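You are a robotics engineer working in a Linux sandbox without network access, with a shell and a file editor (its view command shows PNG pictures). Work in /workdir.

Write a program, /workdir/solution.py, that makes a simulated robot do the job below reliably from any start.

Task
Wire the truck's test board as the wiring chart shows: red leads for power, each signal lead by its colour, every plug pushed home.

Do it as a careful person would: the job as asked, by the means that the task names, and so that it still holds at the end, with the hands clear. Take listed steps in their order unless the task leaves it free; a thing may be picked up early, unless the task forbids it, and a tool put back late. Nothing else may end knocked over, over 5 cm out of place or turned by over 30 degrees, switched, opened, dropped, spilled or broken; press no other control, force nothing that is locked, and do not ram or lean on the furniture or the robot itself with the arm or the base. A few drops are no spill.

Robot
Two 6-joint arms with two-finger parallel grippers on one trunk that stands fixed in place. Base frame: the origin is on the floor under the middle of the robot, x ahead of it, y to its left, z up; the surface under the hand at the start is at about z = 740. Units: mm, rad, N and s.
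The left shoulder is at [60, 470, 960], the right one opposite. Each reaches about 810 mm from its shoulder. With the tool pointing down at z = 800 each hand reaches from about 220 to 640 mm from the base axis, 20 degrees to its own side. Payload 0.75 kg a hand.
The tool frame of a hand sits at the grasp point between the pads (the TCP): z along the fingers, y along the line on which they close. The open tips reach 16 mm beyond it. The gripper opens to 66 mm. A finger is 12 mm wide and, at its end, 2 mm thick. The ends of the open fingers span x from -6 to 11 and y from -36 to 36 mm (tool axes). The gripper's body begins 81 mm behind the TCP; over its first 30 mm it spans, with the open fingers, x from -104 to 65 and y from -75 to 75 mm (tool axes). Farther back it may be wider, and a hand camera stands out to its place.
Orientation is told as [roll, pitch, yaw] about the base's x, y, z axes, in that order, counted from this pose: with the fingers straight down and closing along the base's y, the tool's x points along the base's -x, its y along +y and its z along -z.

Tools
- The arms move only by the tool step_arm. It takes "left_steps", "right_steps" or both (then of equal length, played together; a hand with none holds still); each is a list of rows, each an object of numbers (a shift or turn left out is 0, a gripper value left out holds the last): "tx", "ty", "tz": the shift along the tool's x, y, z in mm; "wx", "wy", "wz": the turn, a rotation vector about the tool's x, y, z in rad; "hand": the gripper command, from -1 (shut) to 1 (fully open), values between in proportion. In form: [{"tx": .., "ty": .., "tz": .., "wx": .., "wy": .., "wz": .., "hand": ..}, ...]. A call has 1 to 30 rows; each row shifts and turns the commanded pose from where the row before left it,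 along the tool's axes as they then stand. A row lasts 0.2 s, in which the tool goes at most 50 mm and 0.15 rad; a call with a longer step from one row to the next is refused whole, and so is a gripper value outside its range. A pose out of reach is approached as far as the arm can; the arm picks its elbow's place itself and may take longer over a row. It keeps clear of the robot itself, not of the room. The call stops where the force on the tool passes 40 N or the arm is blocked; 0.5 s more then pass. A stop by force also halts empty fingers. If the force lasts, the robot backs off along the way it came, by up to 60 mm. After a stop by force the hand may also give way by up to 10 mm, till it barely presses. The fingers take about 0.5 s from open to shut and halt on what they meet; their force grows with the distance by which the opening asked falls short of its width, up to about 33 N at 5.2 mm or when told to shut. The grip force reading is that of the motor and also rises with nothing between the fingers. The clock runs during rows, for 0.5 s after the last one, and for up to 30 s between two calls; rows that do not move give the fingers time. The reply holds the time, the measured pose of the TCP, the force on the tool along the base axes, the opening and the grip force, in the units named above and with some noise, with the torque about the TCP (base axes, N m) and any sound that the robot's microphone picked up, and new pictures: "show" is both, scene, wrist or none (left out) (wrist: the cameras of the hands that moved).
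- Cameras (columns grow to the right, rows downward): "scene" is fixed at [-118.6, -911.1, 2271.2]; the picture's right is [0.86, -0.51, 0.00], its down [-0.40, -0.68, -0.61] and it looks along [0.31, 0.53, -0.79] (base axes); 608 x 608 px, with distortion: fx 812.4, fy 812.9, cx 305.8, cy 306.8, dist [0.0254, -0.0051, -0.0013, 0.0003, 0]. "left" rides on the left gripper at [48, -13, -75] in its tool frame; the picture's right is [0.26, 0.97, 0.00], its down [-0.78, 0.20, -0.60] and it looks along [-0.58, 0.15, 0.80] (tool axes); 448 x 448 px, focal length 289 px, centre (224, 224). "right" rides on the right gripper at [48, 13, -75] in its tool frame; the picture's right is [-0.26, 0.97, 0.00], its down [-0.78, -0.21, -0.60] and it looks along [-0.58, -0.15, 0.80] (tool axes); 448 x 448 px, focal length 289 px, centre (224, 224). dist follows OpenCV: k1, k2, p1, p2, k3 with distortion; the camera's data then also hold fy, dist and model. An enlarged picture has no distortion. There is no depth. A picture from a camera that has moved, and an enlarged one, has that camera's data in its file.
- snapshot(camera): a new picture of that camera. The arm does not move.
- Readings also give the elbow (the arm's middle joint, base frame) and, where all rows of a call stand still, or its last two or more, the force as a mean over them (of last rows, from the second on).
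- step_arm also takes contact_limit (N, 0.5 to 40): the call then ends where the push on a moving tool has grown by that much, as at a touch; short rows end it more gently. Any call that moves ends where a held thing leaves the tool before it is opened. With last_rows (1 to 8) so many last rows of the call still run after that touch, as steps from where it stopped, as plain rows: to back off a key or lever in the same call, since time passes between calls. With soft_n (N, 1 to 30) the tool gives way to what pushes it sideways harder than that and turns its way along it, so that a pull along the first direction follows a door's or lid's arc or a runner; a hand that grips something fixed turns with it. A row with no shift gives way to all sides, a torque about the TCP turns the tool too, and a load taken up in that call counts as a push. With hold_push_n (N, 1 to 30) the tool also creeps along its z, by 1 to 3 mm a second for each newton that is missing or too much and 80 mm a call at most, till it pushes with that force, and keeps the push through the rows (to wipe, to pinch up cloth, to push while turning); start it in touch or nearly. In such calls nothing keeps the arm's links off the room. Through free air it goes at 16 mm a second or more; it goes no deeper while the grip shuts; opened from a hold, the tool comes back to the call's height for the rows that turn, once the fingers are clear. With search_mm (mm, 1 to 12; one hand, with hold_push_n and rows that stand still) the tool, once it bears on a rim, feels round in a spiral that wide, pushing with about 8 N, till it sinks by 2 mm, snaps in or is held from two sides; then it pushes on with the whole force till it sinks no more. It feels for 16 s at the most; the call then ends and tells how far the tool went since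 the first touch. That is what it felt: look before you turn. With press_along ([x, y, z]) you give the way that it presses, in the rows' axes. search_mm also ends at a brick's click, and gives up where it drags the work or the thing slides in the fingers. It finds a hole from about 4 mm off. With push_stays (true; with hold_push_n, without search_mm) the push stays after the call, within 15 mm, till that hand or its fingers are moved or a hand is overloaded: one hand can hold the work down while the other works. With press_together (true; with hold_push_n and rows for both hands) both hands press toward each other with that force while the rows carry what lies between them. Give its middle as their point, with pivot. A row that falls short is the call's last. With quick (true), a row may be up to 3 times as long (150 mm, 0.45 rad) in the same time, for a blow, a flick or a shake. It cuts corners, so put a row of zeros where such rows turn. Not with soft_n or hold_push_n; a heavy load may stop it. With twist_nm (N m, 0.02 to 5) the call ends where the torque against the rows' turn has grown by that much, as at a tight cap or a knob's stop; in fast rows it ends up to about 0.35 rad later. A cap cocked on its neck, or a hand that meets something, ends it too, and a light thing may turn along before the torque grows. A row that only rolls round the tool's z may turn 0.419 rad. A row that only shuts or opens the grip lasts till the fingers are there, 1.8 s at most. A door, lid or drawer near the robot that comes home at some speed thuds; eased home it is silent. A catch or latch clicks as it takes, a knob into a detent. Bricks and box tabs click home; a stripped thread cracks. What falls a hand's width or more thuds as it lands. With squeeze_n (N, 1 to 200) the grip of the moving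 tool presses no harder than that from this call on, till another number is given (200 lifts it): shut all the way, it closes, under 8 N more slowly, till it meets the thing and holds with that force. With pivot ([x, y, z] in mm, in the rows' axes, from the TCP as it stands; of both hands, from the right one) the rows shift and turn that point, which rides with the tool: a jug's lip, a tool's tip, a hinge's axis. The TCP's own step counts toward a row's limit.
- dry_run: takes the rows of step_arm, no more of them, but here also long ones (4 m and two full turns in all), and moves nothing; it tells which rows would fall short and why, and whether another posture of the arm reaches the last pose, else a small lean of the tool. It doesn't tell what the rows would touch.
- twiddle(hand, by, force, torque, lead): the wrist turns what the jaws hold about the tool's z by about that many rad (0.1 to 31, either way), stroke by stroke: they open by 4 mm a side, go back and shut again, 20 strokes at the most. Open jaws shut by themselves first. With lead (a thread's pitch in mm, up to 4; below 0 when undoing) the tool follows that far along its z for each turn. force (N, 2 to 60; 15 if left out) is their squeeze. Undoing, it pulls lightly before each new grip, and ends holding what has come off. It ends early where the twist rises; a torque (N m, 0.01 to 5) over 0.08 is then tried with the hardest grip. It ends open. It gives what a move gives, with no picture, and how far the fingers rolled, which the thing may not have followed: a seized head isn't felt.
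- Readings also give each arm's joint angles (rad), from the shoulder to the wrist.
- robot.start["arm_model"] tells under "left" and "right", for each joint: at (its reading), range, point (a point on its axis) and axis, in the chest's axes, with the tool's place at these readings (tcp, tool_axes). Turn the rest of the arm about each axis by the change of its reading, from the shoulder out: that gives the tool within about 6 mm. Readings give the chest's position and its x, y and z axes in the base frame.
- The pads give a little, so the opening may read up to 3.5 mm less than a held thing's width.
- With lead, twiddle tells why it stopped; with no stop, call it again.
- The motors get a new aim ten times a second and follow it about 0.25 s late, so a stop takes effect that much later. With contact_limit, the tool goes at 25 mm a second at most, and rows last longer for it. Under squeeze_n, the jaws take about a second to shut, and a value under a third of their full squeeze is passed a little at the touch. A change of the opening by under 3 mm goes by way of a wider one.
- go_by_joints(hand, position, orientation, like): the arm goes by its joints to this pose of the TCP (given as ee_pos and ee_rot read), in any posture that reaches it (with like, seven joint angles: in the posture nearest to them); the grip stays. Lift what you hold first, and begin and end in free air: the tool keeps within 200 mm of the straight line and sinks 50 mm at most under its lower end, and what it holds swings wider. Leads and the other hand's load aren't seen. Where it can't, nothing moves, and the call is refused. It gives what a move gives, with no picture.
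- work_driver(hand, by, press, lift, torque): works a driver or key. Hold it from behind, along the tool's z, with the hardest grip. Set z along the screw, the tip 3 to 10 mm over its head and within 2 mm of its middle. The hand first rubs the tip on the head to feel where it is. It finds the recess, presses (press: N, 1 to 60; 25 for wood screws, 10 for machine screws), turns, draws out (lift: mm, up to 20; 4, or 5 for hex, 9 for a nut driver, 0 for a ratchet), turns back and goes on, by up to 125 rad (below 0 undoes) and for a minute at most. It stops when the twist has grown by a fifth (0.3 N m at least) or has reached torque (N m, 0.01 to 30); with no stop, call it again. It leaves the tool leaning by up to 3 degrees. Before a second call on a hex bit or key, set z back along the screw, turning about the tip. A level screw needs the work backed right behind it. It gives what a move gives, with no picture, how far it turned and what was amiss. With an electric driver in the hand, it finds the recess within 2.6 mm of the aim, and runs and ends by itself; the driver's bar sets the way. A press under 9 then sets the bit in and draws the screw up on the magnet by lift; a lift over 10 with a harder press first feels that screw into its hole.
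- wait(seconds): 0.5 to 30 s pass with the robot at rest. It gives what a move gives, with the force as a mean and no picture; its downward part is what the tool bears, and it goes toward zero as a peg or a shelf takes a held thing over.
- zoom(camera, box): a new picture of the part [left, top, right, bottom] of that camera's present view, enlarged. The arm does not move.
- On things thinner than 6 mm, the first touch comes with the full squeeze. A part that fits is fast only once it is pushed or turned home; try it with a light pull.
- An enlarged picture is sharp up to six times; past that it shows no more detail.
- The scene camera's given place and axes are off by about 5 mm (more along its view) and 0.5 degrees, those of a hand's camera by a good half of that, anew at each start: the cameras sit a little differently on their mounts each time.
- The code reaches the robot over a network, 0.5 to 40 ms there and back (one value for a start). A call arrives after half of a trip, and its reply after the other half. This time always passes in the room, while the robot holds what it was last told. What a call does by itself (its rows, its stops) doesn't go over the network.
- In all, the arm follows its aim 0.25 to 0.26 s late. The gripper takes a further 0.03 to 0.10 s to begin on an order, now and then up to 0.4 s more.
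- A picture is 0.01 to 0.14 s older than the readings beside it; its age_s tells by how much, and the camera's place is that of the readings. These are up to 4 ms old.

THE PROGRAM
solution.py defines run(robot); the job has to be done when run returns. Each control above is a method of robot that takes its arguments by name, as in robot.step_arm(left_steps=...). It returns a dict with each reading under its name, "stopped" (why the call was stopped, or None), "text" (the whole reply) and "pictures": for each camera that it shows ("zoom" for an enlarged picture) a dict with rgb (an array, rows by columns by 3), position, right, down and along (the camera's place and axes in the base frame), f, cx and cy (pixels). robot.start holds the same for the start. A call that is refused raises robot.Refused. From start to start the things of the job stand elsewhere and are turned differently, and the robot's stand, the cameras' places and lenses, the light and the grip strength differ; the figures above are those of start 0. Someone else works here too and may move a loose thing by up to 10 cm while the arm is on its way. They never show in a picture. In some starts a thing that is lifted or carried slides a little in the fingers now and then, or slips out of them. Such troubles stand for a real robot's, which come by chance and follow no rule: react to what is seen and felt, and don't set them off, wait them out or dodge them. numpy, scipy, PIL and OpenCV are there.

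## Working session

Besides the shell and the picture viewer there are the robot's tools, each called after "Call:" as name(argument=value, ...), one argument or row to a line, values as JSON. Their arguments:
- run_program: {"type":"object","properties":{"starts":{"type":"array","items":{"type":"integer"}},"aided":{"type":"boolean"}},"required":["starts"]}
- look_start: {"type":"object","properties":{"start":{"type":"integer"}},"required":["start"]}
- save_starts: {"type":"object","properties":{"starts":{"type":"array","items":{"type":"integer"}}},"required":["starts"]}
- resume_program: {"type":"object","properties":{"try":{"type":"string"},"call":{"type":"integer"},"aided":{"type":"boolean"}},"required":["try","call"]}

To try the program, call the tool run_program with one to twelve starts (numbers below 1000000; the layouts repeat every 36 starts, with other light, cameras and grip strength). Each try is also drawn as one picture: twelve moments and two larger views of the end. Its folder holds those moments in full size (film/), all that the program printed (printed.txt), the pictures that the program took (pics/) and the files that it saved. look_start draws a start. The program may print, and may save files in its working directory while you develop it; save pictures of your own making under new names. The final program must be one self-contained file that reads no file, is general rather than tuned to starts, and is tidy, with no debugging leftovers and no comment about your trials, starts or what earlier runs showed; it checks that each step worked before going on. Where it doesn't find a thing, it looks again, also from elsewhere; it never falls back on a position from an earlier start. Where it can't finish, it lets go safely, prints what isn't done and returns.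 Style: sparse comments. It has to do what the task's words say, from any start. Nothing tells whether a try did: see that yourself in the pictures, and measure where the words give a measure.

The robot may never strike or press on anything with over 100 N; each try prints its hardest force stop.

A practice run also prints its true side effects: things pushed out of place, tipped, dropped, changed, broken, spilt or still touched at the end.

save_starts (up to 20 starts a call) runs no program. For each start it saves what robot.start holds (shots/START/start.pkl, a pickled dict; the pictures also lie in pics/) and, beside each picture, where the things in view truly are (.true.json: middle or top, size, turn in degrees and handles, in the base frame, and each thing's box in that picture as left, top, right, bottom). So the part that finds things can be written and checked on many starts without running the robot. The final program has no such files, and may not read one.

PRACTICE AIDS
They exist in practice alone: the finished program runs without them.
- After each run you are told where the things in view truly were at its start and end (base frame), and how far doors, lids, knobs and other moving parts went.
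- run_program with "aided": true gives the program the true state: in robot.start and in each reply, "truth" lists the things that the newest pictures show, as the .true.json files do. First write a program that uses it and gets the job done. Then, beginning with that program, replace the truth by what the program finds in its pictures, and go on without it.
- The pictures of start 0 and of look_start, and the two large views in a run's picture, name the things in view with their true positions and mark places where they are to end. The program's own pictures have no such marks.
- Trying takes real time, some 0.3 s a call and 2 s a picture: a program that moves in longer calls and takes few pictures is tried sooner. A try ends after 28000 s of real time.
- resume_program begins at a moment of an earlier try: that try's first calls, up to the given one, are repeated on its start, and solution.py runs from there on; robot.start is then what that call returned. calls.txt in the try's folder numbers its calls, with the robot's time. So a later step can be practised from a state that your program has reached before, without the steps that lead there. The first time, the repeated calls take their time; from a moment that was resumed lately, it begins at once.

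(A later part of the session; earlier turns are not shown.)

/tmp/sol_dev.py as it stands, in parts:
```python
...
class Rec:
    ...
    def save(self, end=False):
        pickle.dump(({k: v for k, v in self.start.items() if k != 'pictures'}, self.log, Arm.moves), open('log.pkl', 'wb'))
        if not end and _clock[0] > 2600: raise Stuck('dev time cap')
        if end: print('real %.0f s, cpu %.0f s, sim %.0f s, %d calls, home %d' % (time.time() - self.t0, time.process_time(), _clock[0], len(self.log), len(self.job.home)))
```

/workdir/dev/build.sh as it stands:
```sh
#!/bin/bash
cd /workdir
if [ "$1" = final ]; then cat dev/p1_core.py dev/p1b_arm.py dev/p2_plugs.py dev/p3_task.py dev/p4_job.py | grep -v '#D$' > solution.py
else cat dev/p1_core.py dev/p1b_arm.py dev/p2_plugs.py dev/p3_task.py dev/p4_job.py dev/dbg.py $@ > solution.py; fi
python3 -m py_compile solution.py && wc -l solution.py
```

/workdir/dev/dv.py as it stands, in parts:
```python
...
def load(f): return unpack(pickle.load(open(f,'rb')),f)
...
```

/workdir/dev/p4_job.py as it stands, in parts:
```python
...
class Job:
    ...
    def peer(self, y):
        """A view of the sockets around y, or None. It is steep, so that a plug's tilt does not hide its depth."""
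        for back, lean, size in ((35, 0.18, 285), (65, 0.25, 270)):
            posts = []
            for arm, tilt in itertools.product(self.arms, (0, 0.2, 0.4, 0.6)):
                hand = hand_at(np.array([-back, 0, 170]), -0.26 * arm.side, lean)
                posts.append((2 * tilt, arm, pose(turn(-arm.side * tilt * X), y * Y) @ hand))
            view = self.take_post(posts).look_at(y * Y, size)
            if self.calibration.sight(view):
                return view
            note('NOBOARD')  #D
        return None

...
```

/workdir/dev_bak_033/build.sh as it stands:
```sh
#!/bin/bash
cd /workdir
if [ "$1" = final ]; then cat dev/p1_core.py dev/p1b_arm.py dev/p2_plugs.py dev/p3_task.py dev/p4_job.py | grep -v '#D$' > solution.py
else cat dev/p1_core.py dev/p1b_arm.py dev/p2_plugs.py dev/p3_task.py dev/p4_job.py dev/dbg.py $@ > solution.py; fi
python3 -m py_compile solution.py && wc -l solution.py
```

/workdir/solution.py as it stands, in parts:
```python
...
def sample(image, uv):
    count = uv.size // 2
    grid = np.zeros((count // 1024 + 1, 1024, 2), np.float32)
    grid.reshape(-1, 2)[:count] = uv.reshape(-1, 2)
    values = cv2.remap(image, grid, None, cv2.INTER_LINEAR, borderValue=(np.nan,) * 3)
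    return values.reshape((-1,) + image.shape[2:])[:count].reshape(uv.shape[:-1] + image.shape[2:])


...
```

View /workdir/out/m.png

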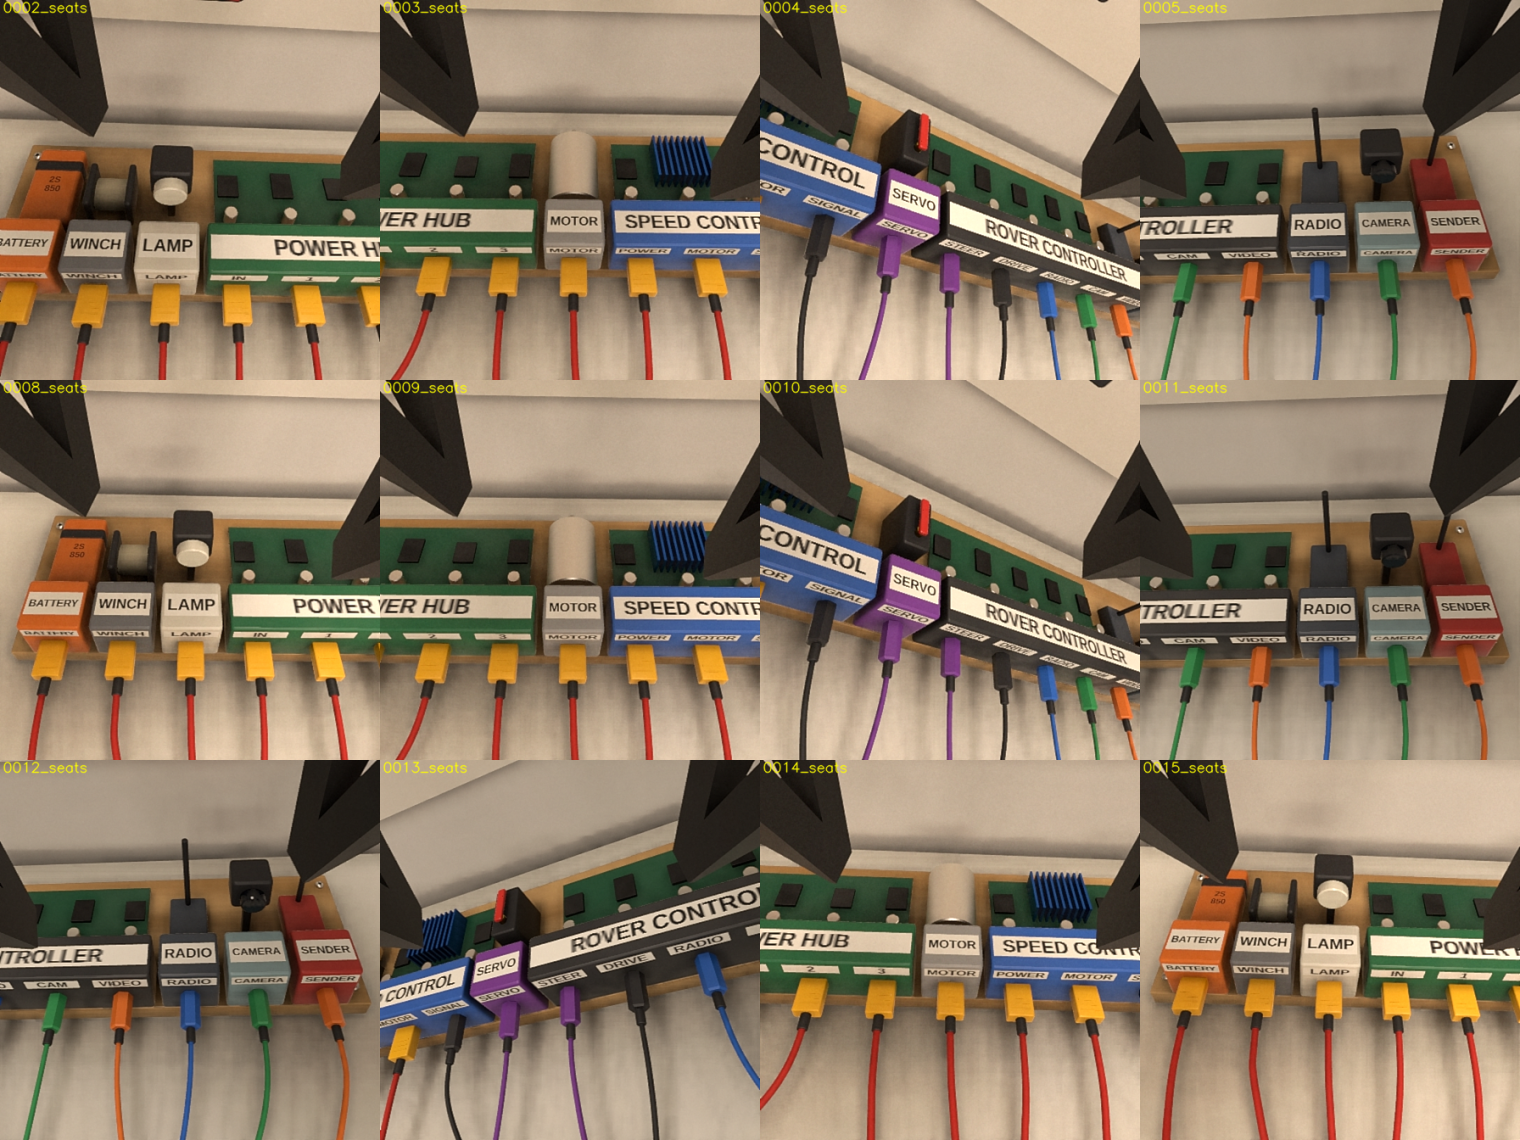

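```bash
cd /workdir; sed -i 's/((35, 0.18, 285), (65, 0.25, 270))/((35, 0.18, 315), (65, 0.25, 295))/' dev/p4_job.py; dev/build.sh final; python3 dev/lint.py; awk 'length>120' solution.py; grep -c '#D\|note(\|dump' solution.py; diff final_033.py solution.py; cp solution.py final_038.py; rm -rf dev_bak_038; cp -r dev dev_bak_038; python3 -c "
import random
while True:
    s=random.sample(range(200,1000000),12)
    if len({x%36 for x in s})==12: break
print(s,[x%36 for x in s])"
```

```text
2002 solution.py
unused def run
unused const _
undefined []
0
1117a1118
> SEATED = -9.4
1247,1249c1248,1250
<     """The pose of the plug in a socket and how well the picture bears it out."""
<     shape = shape_of(colour)
<     starts = [shifted(seat(shape, socket), -out * X) for out in np.arange(0, shape.tip - shape.shoulder + 1, 4)]
---
>     """The pose of the plug in a socket and how well the picture bears it out. Pushed home, it is seen at SEATED."""
>     outs = np.arange(0, shape_of(colour).tip - shape_of(colour).shoulder + 2, 2.5)
>     starts = [pose(np.eye(3), (SEATED - out, socket_y(socket), 0)) for out in outs]
1712a1714,1721
>     def take_post(self, posts):
>         """Goes to the handiest of several posts, given as (cost, arm, pose); returns the arm."""
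>         costs = [cost + arm.strain(hand) + 2 * (arm in self.parked) for cost, arm, hand in posts]
>         _, arm, hand = posts[np.argmin(costs)]
>         self.make_room(arm)
>         arm.rise(hand, opening=OPENING, rest=1)
>         return arm
> 
1715c1724
<         options = []
---
>         posts = []
1718,1722c1727,1740
<             options.append((arm.strain(hand) + (lower + abs(aside - 25)) / 20 + 2 * (arm in self.parked), arm, hand))
<         _, arm, hand = min(options, key=lambda option: option[0])
<         self.make_room(arm)
<         arm.rise(hand, opening=OPENING, rest=1)
<         return arm
---
>             posts.append(((lower + abs(aside - 25)) / 20, arm, hand))
>         return self.take_post(posts)
> 
>     def peer(self, y):
>         """A view of the sockets around y, or None. It is steep, so that a plug's tilt does not hide its depth."""
>         for back, lean, size in ((35, 0.18, 315), (65, 0.25, 295)):
>             posts = []
>             for arm, tilt in itertools.product(self.arms, (0, 0.2, 0.4, 0.6)):
>                 hand = hand_at(np.array([-back, 0, 170]), -0.26 * arm.side, lean)
>                 posts.append((2 * tilt, arm, pose(turn(-arm.side * tilt * X), y * Y) @ hand))
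>             view = self.take_post(posts).look_at(y * Y, size)
>             if self.calibration.sight(view):
>                 return view
>         return None
1752,1757c1770,1772
<         sockets, middle = self.tried & set(range(first, first + 5)), socket_y(first + 2)
<         if not sockets:
<             return
<         view = self.overlook(middle).look_at(middle * Y, 130)
<         seen = self.calibration.sight(view)
<         for socket in sockets if seen else ():
---
>         sockets = self.tried & set(range(first, first + 5))
>         view = self.peer(socket_y(first + 2)) if sockets else None
>         for socket in sockets if view else ():
1764c1779
<                 if not known or M[0, 3] < -plug.shape.shoulder - (0.9 if plug.shape is POWER else 0.4):
---
>                 if not known or M[0, 3] < SEATED - 0.8:
[483176, 252849, 750606, 962501, 986626, 272593, 744435, 78528, 891964, 189175, 900642, 427139] [20, 21, 6, 5, 10, 1, 27, 12, 28, 31, 30, 35]
```

Call:
run_program(
  starts=[483176,252849,750606,962501,986626,272593,744435,78528,891964,189175,900642,427139],
)

```text
start 483176: the program ran to its end; ended at 1188 s after 734 calls; force stops 0; side effects: none; picture: runs/038_start483176/film.png
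truly, at the start (base frame, mm): red power lead middle [450.0, 321.0, 743.0]; power plug middle [538.0, 316.0, 744.0], turned -93.0 degrees; power plug middle [536.0, 274.0, 744.0], turned -93.0 degrees; red power lead middle [328.0, 282.0, 743.0]; power plug middle [422.0, 298.0, 744.0], turned -93.0 degrees; power plug middle [420.0, 256.0, 744.0], turned -93.0 degrees; red power lead middle [396.0, 240.0, 743.0]; power plug middle [482.0, 269.0, 744.0], turned -77.0 degrees; power plug middle [492.0, 228.0, 744.0], turned -77.0 degrees; red power lead middle [463.0, 191.0, 743.0]; power plug middle [561.0, 198.0, 744.0], turned -111.0 degrees; power plug middle [545.0, 159.0, 744.0], turned -111.0 degrees; red power lead middle [402.0, 10.0, 743.0]; power plug middle [497.0, 18.0, 744.0], turned -99.0 degrees; power plug middle [490.0, -23.0, 745.0], turned -99.0 degrees; black signal lead middle [471.0, -140.0, 742.0]
truly, at the end (base frame, mm): red power lead middle [488.0, 388.0, 758.0]; power plug middle [574.0, 439.0, 772.0], turned -90.0 degrees; power plug middle [574.0, 313.0, 772.0], turned -90.0 degrees; red power lead middle [484.0, 313.0, 759.0]; power plug middle [574.0, 355.0, 772.0], turned -90.0 degrees; power plug middle [574.0, 271.0, 772.0], turned -90.0 degrees; red power lead middle [491.0, 318.0, 763.0]; power plug middle [574.0, 397.0, 772.0], turned -90.0 degrees; power plug middle [574.0, 229.0, 772.0], turned -90.0 degrees; red power lead middle [486.0, 131.0, 758.0]; power plug middle [574.0, 187.0, 772.0], turned -90.0 degrees; red power lead middle [484.0, 104.0, 759.0]; power plug middle [574.0, 145.0, 772.0], turned -90.0 degrees; black signal lead middle [488.0, -44.0, 759.0]; black signal plug middle [577.0, -107.0, 772.0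], turned -89.0 degrees; purple signal lead middle [483.0, -44.0, 756.0]

start 252849: the program ran to its end; ended at 1161 s after 741 calls; force stops 0; side effects: none; picture: runs/038_start252849/film.png
truly, at the start (base frame, mm): red power lead middle [282.0, 382.0, 743.0]; power plug middle [372.0, 410.0, 744.0], turned -85.0 degrees; power plug middle [376.0, 369.0, 744.0], turned -85.0 degrees; red power lead middle [403.0, 306.0, 743.0]; power plug middle [492.0, 339.0, 744.0], turned -82.0 degrees; power plug middle [497.0, 297.0, 744.0], turned -82.0 degrees; red power lead middle [409.0, 193.0, 743.0]; power plug middle [496.0, 234.0, 744.0], turned -78.0 degrees; power plug middle [504.0, 192.0, 744.0], turned -78.0 degrees; red power lead middle [332.0, 134.0, 743.0]; power plug middle [424.0, 158.0, 744.0], turned -84.0 degrees; power plug middle [425.0, 119.0, 744.0], turned -88.0 degrees; red power lead middle [293.0, 53.0, 743.0]; power plug middle [387.0, 39.0, 745.0], turned -112.0 degrees; power plug middle [372.0, 0.0, 744.0], turned -111.0 degrees; black signal lead middle [286.0, -197.0, 742.0]
truly, at the end (base frame, mm): red power lead middle [437.0, 326.0, 757.0]; power plug middle [524.0, 389.0, 772.0], turned -90.0 degrees; power plug middle [524.0, 263.0, 772.0], turned -90.0 degrees; red power lead middle [434.0, 54.0, 759.0]; power plug middle [524.0, 95.0, 772.0], turned -90.0 degrees; power plug middle [525.0, 11.0, 772.0], turned -90.0 degrees; red power lead middle [441.0, 263.0, 760.0]; power plug middle [524.0, 347.0, 772.0], turned -90.0 degrees; power plug middle [524.0, 179.0, 772.0], turned -90.0 degrees; red power lead middle [433.0, 264.0, 760.0]; power plug middle [524.0, 305.0, 772.0], turned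 -90.0 degrees; power plug middle [524.0, 221.0, 772.0], turned -90.0 degrees; red power lead middle [434.0, 95.0, 758.0]; power plug middle [524.0, 137.0, 772.0], turned -90.0 degrees; power plug middle [524.0, 53.0, 772.0], turned -90.0 degrees; black signal lead middle [446.0, -89.0, 765.0]

start 750606: the program ran to its end; ended at 1246 s after 794 calls; force stops 1, the hardest at 40 N; side effects: none; picture: runs/038_start750606/film.png
truly, at the start (base frame, mm): red power lead middle [384.0, 346.0, 743.0]; power plug middle [461.0, 402.0, 744.0], turned -67.0 degrees; power plug middle [477.0, 363.0, 744.0], turned -67.0 degrees; red power lead middle [421.0, 250.0, 743.0]; power plug middle [503.0, 299.0, 744.0], turned -72.0 degrees; power plug middle [515.0, 259.0, 744.0], turned -72.0 degrees; red power lead middle [354.0, 229.0, 744.0]; power plug middle [447.0, 250.0, 745.0], turned -89.0 degrees; power plug middle [446.0, 208.0, 744.0], turned -90.0 degrees; red power lead middle [348.0, 100.0, 743.0]; power plug middle [426.0, 154.0, 744.0], turned -68.0 degrees; power plug middle [442.0, 115.0, 744.0], turned -68.0 degrees; red power lead middle [345.0, 20.0, 744.0]; power plug middle [429.0, 64.0, 744.0], turned -75.0 degrees; power plug middle [439.0, 24.0, 745.0], turned -75.0 degrees; black signal lead middle [419.0, -325.0, 742.0]
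truly, at the end (base frame, mm): red power lead middle [436.0, 326.0, 759.0]; power plug middle [525.0, 389.0, 772.0], turned -90.0 degrees; power plug middle [525.0, 263.0, 772.0], turned -90.0 degrees; red power lead middle [434.0, 263.0, 758.0]; power plug middle [525.0, 305.0, 772.0], turned -90.0 degrees; power plug middle [525.0, 221.0, 772.0], turned -90.0 degrees; red power lead middle [441.0, 264.0, 763.0]; power plug middle [525.0, 347.0, 772.0], turned -90.0 degrees; power plug middle [525.0, 179.0, 772.0], turned -90.0 degrees; red power lead middle [434.0, 53.0, 759.0]; power plug middle [524.0, 95.0, 772.0], turned -90.0 degrees; power plug middle [524.0, 11.0, 772.0], turned -90.0 degrees; red power lead middle [434.0, 95.0, 758.0]; power plug middle [525.0, 137.0, 772.0], turned -90.0 degrees; power plug middle [525.0, 53.0, 772.0], turned -90.0 degrees; black signal lead middle [436.0, -96.0, 759.0]

start 962501: the program ran to its end; ended at 1316 s after 817 calls; force stops 0; side effects: none; picture: runs/038_start962501/film.png
truly, at the start (base frame, mm): red power lead middle [470.0, 474.0, 743.0]; power plug middle [552.0, 521.0, 744.0], turned -73.0 degrees; power plug middle [564.0, 481.0, 744.0], turned -73.0 degrees; red power lead middle [459.0, 292.0, 743.0]; power plug middle [549.0, 303.0, 744.0], turned -87.0 degrees; power plug middle [551.0, 261.0, 744.0], turned -87.0 degrees; red power lead middle [388.0, 307.0, 743.0]; power plug middle [476.0, 343.0, 744.0], turned -81.0 degrees; power plug middle [482.0, 301.0, 744.0], turned -81.0 degrees; red power lead middle [472.0, 205.0, 743.0]; power plug middle [561.0, 172.0, 744.0], turned -123.0 degrees; power plug middle [538.0, 137.0, 744.0], turned -123.0 degrees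; red power lead middle [355.0, 119.0, 743.0]; power plug middle [446.0, 147.0, 744.0], turned -86.0 degrees; power plug middle [449.0, 105.0, 744.0], turned -86.0 degrees; black signal lead middle [464.0, -69.0, 743.0]
truly, at the end (base frame, mm): red power lead middle [487.0, 426.0, 758.0]; power plug middle [575.0, 489.0, 772.0], turned -90.0 degrees; power plug middle [575.0, 363.0, 772.0], turned -90.0 degrees; red power lead middle [493.0, 371.0, 763.0]; power plug middle [575.0, 447.0, 772.0], turned -90.0 degrees; power plug middle [575.0, 279.0, 772.0], turned -90.0 degrees; red power lead middle [484.0, 363.0, 759.0]; power plug middle [574.0, 405.0, 772.0], turned -90.0 degrees; power plug middle [575.0, 321.0, 772.0], turned -90.0 degrees; red power lead middle [484.0, 195.0, 758.0]; power plug middle [575.0, 237.0, 772.0], turned -90.0 degrees; red power lead middle [484.0, 153.0, 759.0]; power plug middle [575.0, 195.0, 772.0], turned -90.0 degrees; power plug middle [575.0, 111.0, 772.0], turned -90.0 degrees; black signal lead middle [488.0, 6.0, 754.0]; black signal plug middle [577.0, -57.0, 772.0], turned -90.0 degrees

start 986626: the program ran to its end; ended at 1261 s after 789 calls; force stops 0; side effects: none; picture: runs/038_start986626/film.png
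truly, at the start (base frame, mm): red power lead middle [384.0, 424.0, 743.0]; power plug middle [470.0, 382.0, 744.0], turned -129.0 degrees; power plug middle [443.0, 349.0, 744.0], turned -129.0 degrees; red power lead middle [418.0, 268.0, 744.0]; power plug middle [502.0, 298.0, 744.0], turned -70.0 degrees; power plug middle [515.0, 258.0, 744.0], turned -70.0 degrees; red power lead middle [338.0, 237.0, 744.0]; power plug middle [435.0, 242.0, 744.0], turned -100.0 degrees; power plug middle [424.0, 198.0, 745.0], turned -99.0 degrees; red power lead middle [400.0, 169.0, 743.0]; power plug middle [489.0, 134.0, 744.0], turned -124.0 degrees; power plug middle [465.0, 99.0, 744.0], turned -125.0 degrees; red power lead middle [303.0, 27.0, 743.0]; power plug middle [397.0, 45.0, 745.0], turned -92.0 degrees; power plug middle [395.0, 3.0, 744.0], turned -92.0 degrees; black signal lead middle [360.0, -228.0, 743.0]
truly, at the end (base frame, mm): red power lead middle [436.0, 326.0, 759.0]; power plug middle [524.0, 389.0, 772.0], turned -90.0 degrees; power plug middle [524.0, 263.0, 772.0], turned -90.0 degrees; red power lead middle [443.0, 253.0, 765.0]; power plug middle [524.0, 179.0, 772.0], turned 90.0 degrees; power plug middle [524.0, 347.0, 772.0], turned 90.0 degrees; red power lead middle [434.0, 99.0, 763.0]; power plug middle [525.0, 53.0, 772.0], turned 90.0 degrees; power plug middle [524.0, 137.0, 772.0], turned 90.0 degrees; red power lead middle [434.0, 263.0, 757.0]; power plug middle [524.0, 305.0, 772.0], turned -90.0 degrees; power plug middle [524.0, 221.0, 772.0], turned -90.0 degrees; red power lead middle [434.0, 53.0, 758.0]; power plug middle [524.0, 95.0, 772.0], turned -90.0 degrees; power plug middle [525.0, 11.0, 772.0],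 turned -90.0 degrees; black signal lead middle [439.0, -93.0, 753.0]

start 272593: the program ran to its end; ended at 1162 s after 752 calls; force stops 0; side effects: none; picture: runs/038_start272593/film.png
truly, at the start (base frame, mm): red power lead middle [393.0, 367.0, 743.0]; power plug middle [484.0, 397.0, 744.0], turned -85.0 degrees; power plug middle [488.0, 355.0, 744.0], turned -85.0 degrees; red power lead middle [382.0, 223.0, 743.0]; power plug middle [465.0, 259.0, 744.0], turned -68.0 degrees; power plug middle [480.0, 219.0, 744.0], turned -68.0 degrees; red power lead middle [289.0, 147.0, 743.0]; power plug middle [381.0, 170.0, 745.0], turned -89.0 degrees; power plug middle [383.0, 128.0, 744.0], turned -89.0 degrees; red power lead middle [397.0, 163.0, 743.0]; power plug middle [492.0, 163.0, 744.0], turned -103.0 degrees; power plug middle [483.0, 122.0, 744.0], turned -103.0 degrees; red power lead middle [328.0, -71.0, 743.0]; power plug middle [396.0, -4.0, 745.0], turned -58.0 degrees; power plug middle [418.0, -40.0, 745.0], turned -58.0 degrees; black signal lead middle [424.0, -189.0, 742.0]
truly, at the end (base frame, mm): red power lead middle [434.0, 214.0, 761.0]; power plug middle [525.0, 255.0, 772.0], turned -90.0 degrees; power plug middle [525.0, 171.0, 772.0], turned -90.0 degrees; red power lead middle [438.0, 285.0, 757.0]; power plug middle [525.0, 339.0, 772.0], turned -90.0 degrees; power plug middle [525.0, 213.0, 772.0], turned -90.0 degrees; red power lead middle [434.0, 43.0, 758.0]; power plug middle [524.0, 87.0, 772.0], turned -90.0 degrees; power plug middle [525.0, 3.0, 772.0], turned -90.0 degrees; red power lead middle [441.0, 213.0, 760.0]; power plug middle [525.0, 297.0, 772.0], turned -90.0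 degrees; power plug middle [525.0, 129.0, 772.0], turned -90.0 degrees; red power lead middle [434.0, 3.0, 759.0]; power plug middle [525.0, 45.0, 772.0], turned -90.0 degrees; power plug middle [525.0, -39.0, 772.0], turned -90.0 degrees; black signal lead middle [437.0, -144.0, 756.0]

start 744435: the program ran to its end; ended at 997 s after 663 calls; force stops 0; side effects: none; picture: runs/038_start744435/film.png
truly, at the start (base frame, mm): red power lead middle [427.0, 256.0, 743.0]; power plug middle [516.0, 258.0, 744.0], turned -90.0 degrees; power plug middle [516.0, 216.0, 744.0], turned -90.0 degrees; red power lead middle [374.0, 333.0, 743.0]; power plug middle [468.0, 340.0, 744.0], turned -99.0 degrees; power plug middle [462.0, 298.0, 744.0], turned -99.0 degrees; red power lead middle [280.0, 246.0, 743.0]; power plug middle [372.0, 223.0, 744.0], turned -117.0 degrees; power plug middle [353.0, 185.0, 744.0], turned -117.0 degrees; red power lead middle [363.0, 213.0, 747.0]; power plug middle [456.0, 222.0, 744.0], turned -98.0 degrees; power plug middle [451.0, 180.0, 744.0], turned -98.0 degrees; red power lead middle [376.0, 105.0, 743.0]; power plug middle [470.0, 119.0, 744.0], turned -95.0 degrees; power plug middle [467.0, 77.0, 744.0], turned -95.0 degrees; black signal lead middle [430.0, -135.0, 745.0]
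truly, at the end (base frame, mm): red power lead middle [437.0, 68.0, 760.0]; red power lead middle [437.0, 326.0, 757.0]; power plug middle [525.0, 389.0, 772.0], turned -90.0 degrees; power plug middle [524.0, 263.0, 772.0], turned -90.0 degrees; red power lead middle [441.0, 263.0, 763.0]; power plug middle [525.0, 347.0, 772.0], turned -90.0 degrees; power plug middle [525.0, 179.0, 772.0], turned -90.0 degrees; red power lead middle [434.0, 263.0, 759.0]; power plug middle [524.0, 305.0, 772.0], turned -90.0 degrees; power plug middle [525.0, 221.0, 772.0], turned -90.0 degrees; red power lead middle [434.0, 94.0, 758.0]; black signal lead middle [445.0, -108.0, 758.0]; purple signal lead middle [433.0, -100.0, 761.0]; blue signal lead middle [437.0, -262.0, 757.0]; blue signal plug middle [528.0, -325.0, 772.0], turned -90.0 degrees; green signal lead middle [436.0, -305.0, 757.0]

start 78528: the program ran to its end; ended at 1132 s after 715 calls; force stops 0; side effects: none; picture: runs/038_start78528/film.png
truly, at the start (base frame, mm): red power lead middle [292.0, 409.0, 743.0]; power plug middle [358.0, 477.0, 744.0], turned -57.0 degrees; power plug middle [381.0, 442.0, 744.0], turned -57.0 degrees; red power lead middle [442.0, 352.0, 743.0]; power plug middle [533.0, 381.0, 744.0], turned -85.0 degrees; power plug middle [536.0, 339.0, 744.0], turned -85.0 degrees; red power lead middle [473.0, 123.0, 743.0]; power plug middle [539.0, 186.0, 744.0], turned -51.0 degrees; power plug middle [566.0, 154.0, 744.0], turned -51.0 degrees; red power lead middle [415.0, 240.0, 743.0]; power plug middle [500.0, 282.0, 744.0], turned -76.0 degrees; power plug middle [510.0, 242.0, 744.0], turned -76.0 degrees; red power lead middle [447.0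, 33.0, 744.0]; power plug middle [511.0, 104.0, 744.0], turned -55.0 degrees; power plug middle [535.0, 69.0, 744.0], turned -55.0 degrees; black signal lead middle [463.0, -149.0, 742.0]
truly, at the end (base frame, mm): red power lead middle [486.0, 426.0, 760.0]; power plug middle [574.0, 489.0, 772.0], turned -90.0 degrees; power plug middle [574.0, 363.0, 772.0], turned -90.0 degrees; red power lead middle [484.0, 363.0, 758.0]; power plug middle [574.0, 405.0, 772.0], turned -90.0 degrees; power plug middle [574.0, 321.0, 772.0], turned -90.0 degrees; red power lead middle [485.0, 204.0, 758.0]; power plug middle [574.0, 237.0, 772.0], turned -90.0 degrees; power plug middle [574.0, 153.0, 772.0], turned -90.0 degrees; red power lead middle [492.0, 363.0, 758.0]; power plug middle [574.0, 447.0, 772.0], turned -90.0 degrees; power plug middle [574.0, 279.0, 772.0], turned -90.0 degrees; red power lead middle [484.0, 154.0, 759.0]; power plug middle [574.0, 195.0, 772.0], turned -90.0 degrees; black signal lead middle [487.0, 0.0, 759.0]; black signal plug middle [577.0, -57.0, 772.0], turned 90.0 degrees

start 891964: the program ran to its end; ended at 1106 s after 715 calls; force stops 0; side effects: none; picture: runs/038_start891964/film.png
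truly, at the start (base frame, mm): red power lead middle [448.0, 182.0, 743.0]; power plug middle [533.0, 225.0, 744.0], turned -76.0 degrees; power plug middle [543.0, 184.0, 744.0], turned -76.0 degrees; red power lead middle [311.0, 260.0, 743.0]; power plug middle [406.0, 255.0, 744.0], turned -106.0 degrees; power plug middle [394.0, 214.0, 744.0], turned -106.0 degrees; red power lead middle [367.0, 153.0, 744.0]; power plug middle [457.0, 186.0, 745.0], turned -83.0 degrees; power plug middle [462.0, 144.0, 744.0], turned -83.0 degrees; red power lead middle [409.0, 74.0, 744.0]; power plug middle [504.0, 83.0, 745.0], turned -98.0 degrees; power plug middle [497.0, 42.0, 745.0], turned -97.0 degrees; red power lead middle [372.0, -29.0, 743.0]; power plug middle [464.0, -2.0, 744.0], turned -88.0 degrees; power plug middle [466.0, -44.0, 744.0], turned -84.0 degrees; black signal lead middle [473.0, -205.0, 742.0]
truly, at the end (base frame, mm): power plug middle [575.0, 171.0, 772.0], turned -90.0 degrees; red power lead middle [491.0, 214.0, 763.0]; power plug middle [575.0, 129.0, 772.0], turned -90.0 degrees; power plug middle [575.0, 339.0, 772.0], turned -90.0 degrees; red power lead middle [484.0, 46.0, 761.0]; power plug middle [574.0, 3.0, 773.0], turned -91.0 degrees; red power lead middle [484.0, 2.0, 762.0]; power plug middle [574.0, 45.0, 774.0], turned -90.0 degrees; power plug middle [575.0, -39.0, 772.0], turned -90.0 degrees; black signal lead middle [487.0, -143.0, 756.0]; purple signal lead middle [486.0, -158.0, 757.0]; blue signal lead middle [489.0, -315.0, 762.0]; blue signal plug middle [577.0, -249.0, 772.0], turned -89.0 degrees; blue signal plug middle [577.0, -375.0, 772.0], turned -89.0 degrees; green signal lead middle [487.0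, -356.0, 758.0]; green signal plug middle [577.0, -291.0, 772.0], turned -90.0 degrees

start 189175: the program ran to its end; ended at 1093 s after 706 calls; force stops 0; side effects: none; picture: runs/038_start189175/film.png
truly, at the start (base frame, mm): red power lead middle [407.0, 444.0, 743.0]; power plug middle [502.0, 453.0, 744.0], turned -98.0 degrees; power plug middle [496.0, 412.0, 744.0], turned -97.0 degrees; red power lead middle [403.0, 363.0, 743.0]; power plug middle [498.0, 354.0, 744.0], turned -108.0 degrees; power plug middle [485.0, 314.0, 744.0], turned -108.0 degrees; red power lead middle [403.0, 112.0, 743.0]; power plug middle [495.0, 136.0, 744.0], turned -87.0 degrees; power plug middle [497.0, 94.0, 744.0], turned -87.0 degrees; red power lead middle [262.0, 52.0, 743.0]; power plug middle [354.0, 76.0, 744.0], turned -88.0 degrees; power plug middle [356.0, 34.0, 744.0], turned -88.0 degrees; red power lead middle [372.0, 33.0, 744.0]; power plug middle [468.0, 40.0, 744.0], turned -103.0 degrees; power plug middle [458.0, -1.0, 744.0], turned -103.0 degrees; black signal lead middle [401.0, -222.0, 742.0]
truly, at the end (base frame, mm): red power lead middle [434.0, 53.0, 760.0]; power plug middle [525.0, 95.0, 772.0], turned -90.0 degrees; power plug middle [524.0, 11.0, 773.0], turned -90.0 degrees; red power lead middle [437.0, 326.0, 758.0]; power plug middle [525.0, 389.0, 772.0], turned -90.0 degrees; power plug middle [525.0, 263.0, 772.0], turned -90.0 degrees; red power lead middle [434.0, 263.0, 758.0]; power plug middle [524.0, 305.0, 772.0], turned -90.0 degrees; power plug middle [525.0, 221.0, 772.0], turned -90.0 degrees; red power lead middle [434.0, 95.0, 758.0]; power plug middle [525.0, 137.0, 772.0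], turned -90.0 degrees; power plug middle [525.0, 53.0, 772.0], turned -90.0 degrees; red power lead middle [441.0, 262.0, 762.0]; power plug middle [525.0, 347.0, 772.0], turned -90.0 degrees; power plug middle [525.0, 179.0, 772.0], turned -90.0 degrees; black signal lead middle [437.0, -94.0, 755.0]

start 900642: the program ran to its end; ended at 1688 s after 1056 calls; force stops 0; side effects: none; picture: runs/038_start900642/film.png
truly, at the start (base frame, mm): red power lead middle [467.0, 307.0, 743.0]; power plug middle [560.0, 324.0, 744.0], turned -93.0 degrees; power plug middle [559.0, 282.0, 744.0], turned -93.0 degrees; red power lead middle [480.0, 105.0, 747.0]; power plug middle [539.0, 179.0, 744.0], turned -52.0 degrees; power plug middle [565.0, 146.0, 744.0], turned -52.0 degrees; red power lead middle [372.0, 192.0, 743.0]; power plug middle [466.0, 179.0, 744.0], turned -111.0 degrees; power plug middle [451.0, 140.0, 744.0], turned -111.0 degrees; red power lead middle [344.0, 54.0, 743.0]; power plug middle [429.0, 97.0, 744.0], turned -76.0 degrees; power plug middle [439.0, 56.0, 744.0], turned -76.0 degrees; red power lead middle [403.0, 16.0, 743.0]; power plug middle [496.0, 45.0, 744.0], turned -96.0 degrees; power plug middle [492.0, 3.0, 744.0], turned -96.0 degrees; black signal lead middle [462.0, -316.0, 742.0]
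truly, at the end (base frame, mm): red power lead middle [487.0, 276.0, 758.0]; power plug middle [574.0, 339.0, 772.0], turned -90.0 degrees; power plug middle [574.0, 213.0, 772.0], turned -90.0 degrees; red power lead middle [491.0, 213.0, 762.0]; power plug middle [574.0, 297.0, 772.0], turned -90.0 degrees; power plug middle [575.0, 129.0, 772.0], turned -90.0 degrees; red power lead middle [484.0, 213.0, 758.0]; power plug middle [574.0, 255.0, 772.0], turned -90.0 degrees; power plug middle [574.0, 171.0, 772.0], turned -90.0 degrees; red power lead middle [484.0, 2.0, 761.0]; power plug middle [574.0, 45.0, 773.0], turned -90.0 degrees; power plug middle [575.0, -39.0, 772.0], turned -90.0 degrees; red power lead middle [485.0, 35.0, 758.0]; power plug middle [574.0, 87.0, 772.0], turned -90.0 degrees; power plug middle [574.0, 4.0, 772.0], turned -91.0 degrees; black signal lead middle [487.0, -143.0, 756.0]

start 427139: the program ran to its end; ended at 957 s after 642 calls; force stops 1, the hardest at 40 N; side effects: none; picture: runs/038_start427139/film.png
truly, at the start (base frame, mm): red power lead middle [261.0, 358.0, 743.0]; power plug middle [347.0, 398.0, 744.0], turned -78.0 degrees; power plug middle [356.0, 357.0, 744.0], turned -78.0 degrees; red power lead middle [428.0, 207.0, 743.0]; power plug middle [502.0, 176.0, 744.0], turned -100.0 degrees; power plug middle [495.0, 135.0, 744.0], turned -100.0 degrees; red power lead middle [291.0, 218.0, 743.0]; power plug middle [386.0, 207.0, 744.0], turned -109.0 degrees; power plug middle [372.0, 167.0, 744.0], turned -109.0 degrees; red power lead middle [335.0, 132.0, 743.0]; power plug middle [434.0, 141.0, 744.0], turned -95.0 degrees; power plug middle [421.0, 101.0, 744.0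], turned -93.0 degrees; red power lead middle [358.0, 47.0, 743.0]; power plug middle [454.0, 41.0, 744.0], turned -106.0 degrees; power plug middle [441.0, 1.0, 744.0], turned -108.0 degrees; black signal lead middle [325.0, -258.0, 742.0]
truly, at the end (base frame, mm): red power lead middle [436.0, 326.0, 759.0]; power plug middle [525.0, 389.0, 772.0], turned -90.0 degrees; power plug middle [524.0, 263.0, 772.0], turned -90.0 degrees; red power lead middle [441.0, 288.0, 758.0]; power plug middle [524.0, 305.0, 772.0], turned -90.0 degrees; power plug middle [525.0, 221.0, 772.0], turned -90.0 degrees; red power lead middle [441.0, 263.0, 762.0]; power plug middle [525.0, 347.0, 772.0], turned -90.0 degrees; power plug middle [525.0, 179.0, 772.0], turned -90.0 degrees; red power lead middle [434.0, 95.0, 758.0]; power plug middle [525.0, 137.0, 772.0], turned -90.0 degrees; power plug middle [525.0, 53.0, 772.0], turned -90.0 degrees; red power lead middle [434.0, 53.0, 761.0]; power plug middle [525.0, 95.0, 772.0], turned -90.0 degrees; power plug middle [524.0, 11.0, 773.0], turned -90.0 degrees; black signal lead middle [436.0, -92.0, 758.0]
```

```bash
cd /workdir; cat runs/038_*/printed.txt | wc -c; python3 - <<'E'
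import glob, json
from PIL import Image, ImageDraw
S=[483176,252849,750606,962501,986626,272593,744435,78528,891964,189175,900642,427139]
for part in (0,1):
    m=Image.new('RGB',(448*4,260*6))
    for r,s in enumerate(S[6*part:6*part+6]):
        fs=sorted(glob.glob('runs/038_start%d/pics/*.png'%s),key=lambda f:int(f.split('/')[-1].split('_')[0]))
        J=[json.load(open(f[:-4]+'.json')) for f in fs]
        steep=[f for f,j in zip(fs,J) if 400<j['f']<445]
        print(s,len(steep),[f.split('/')[-1][:-9] for f in steep], fs[-1].split('/')[-1])
        last=sorted(steep[-4:],key=lambda f:-json.load(open(f[:-4]+'.json'))['position'][1])
        for c,f in enumerate(last):
            im=Image.open(f).convert('RGB').rotate(180).crop((0,188,448,448)); ImageDraw.Draw(im).text((3,246),str(s),fill=(255,0,0))
            m.paste(im,(448*c,260*r))
    m.save('out/f%d.png'%part)
E
```

```text
0
483176 4 ['781', '783', '786', '788'] 788_zoom.png
252849 4 ['786', '789', '791', '794'] 794_zoom.png
750606 4 ['843', '845', '847', '850'] 850_zoom.png
962501 4 ['869', '871', '874', '876'] 876_zoom.png
986626 4 ['838', '840', '842', '845'] 845_zoom.png
272593 4 ['801', '803', '805', '808'] 808_zoom.png
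744435 4 ['709', '711', '713', '716'] 716_zoom.png
78528 4 ['762', '764', '767', '769'] 769_zoom.png
891964 4 ['763', '765', '768', '770'] 770_zoom.png
189175 4 ['752', '754', '756', '759'] 759_zoom.png
900642 6 ['165', '167', '1110', '1112', '1114', '1117'] 1117_zoom.png
427139 4 ['688', '690', '692', '695'] 695_zoom.png
```

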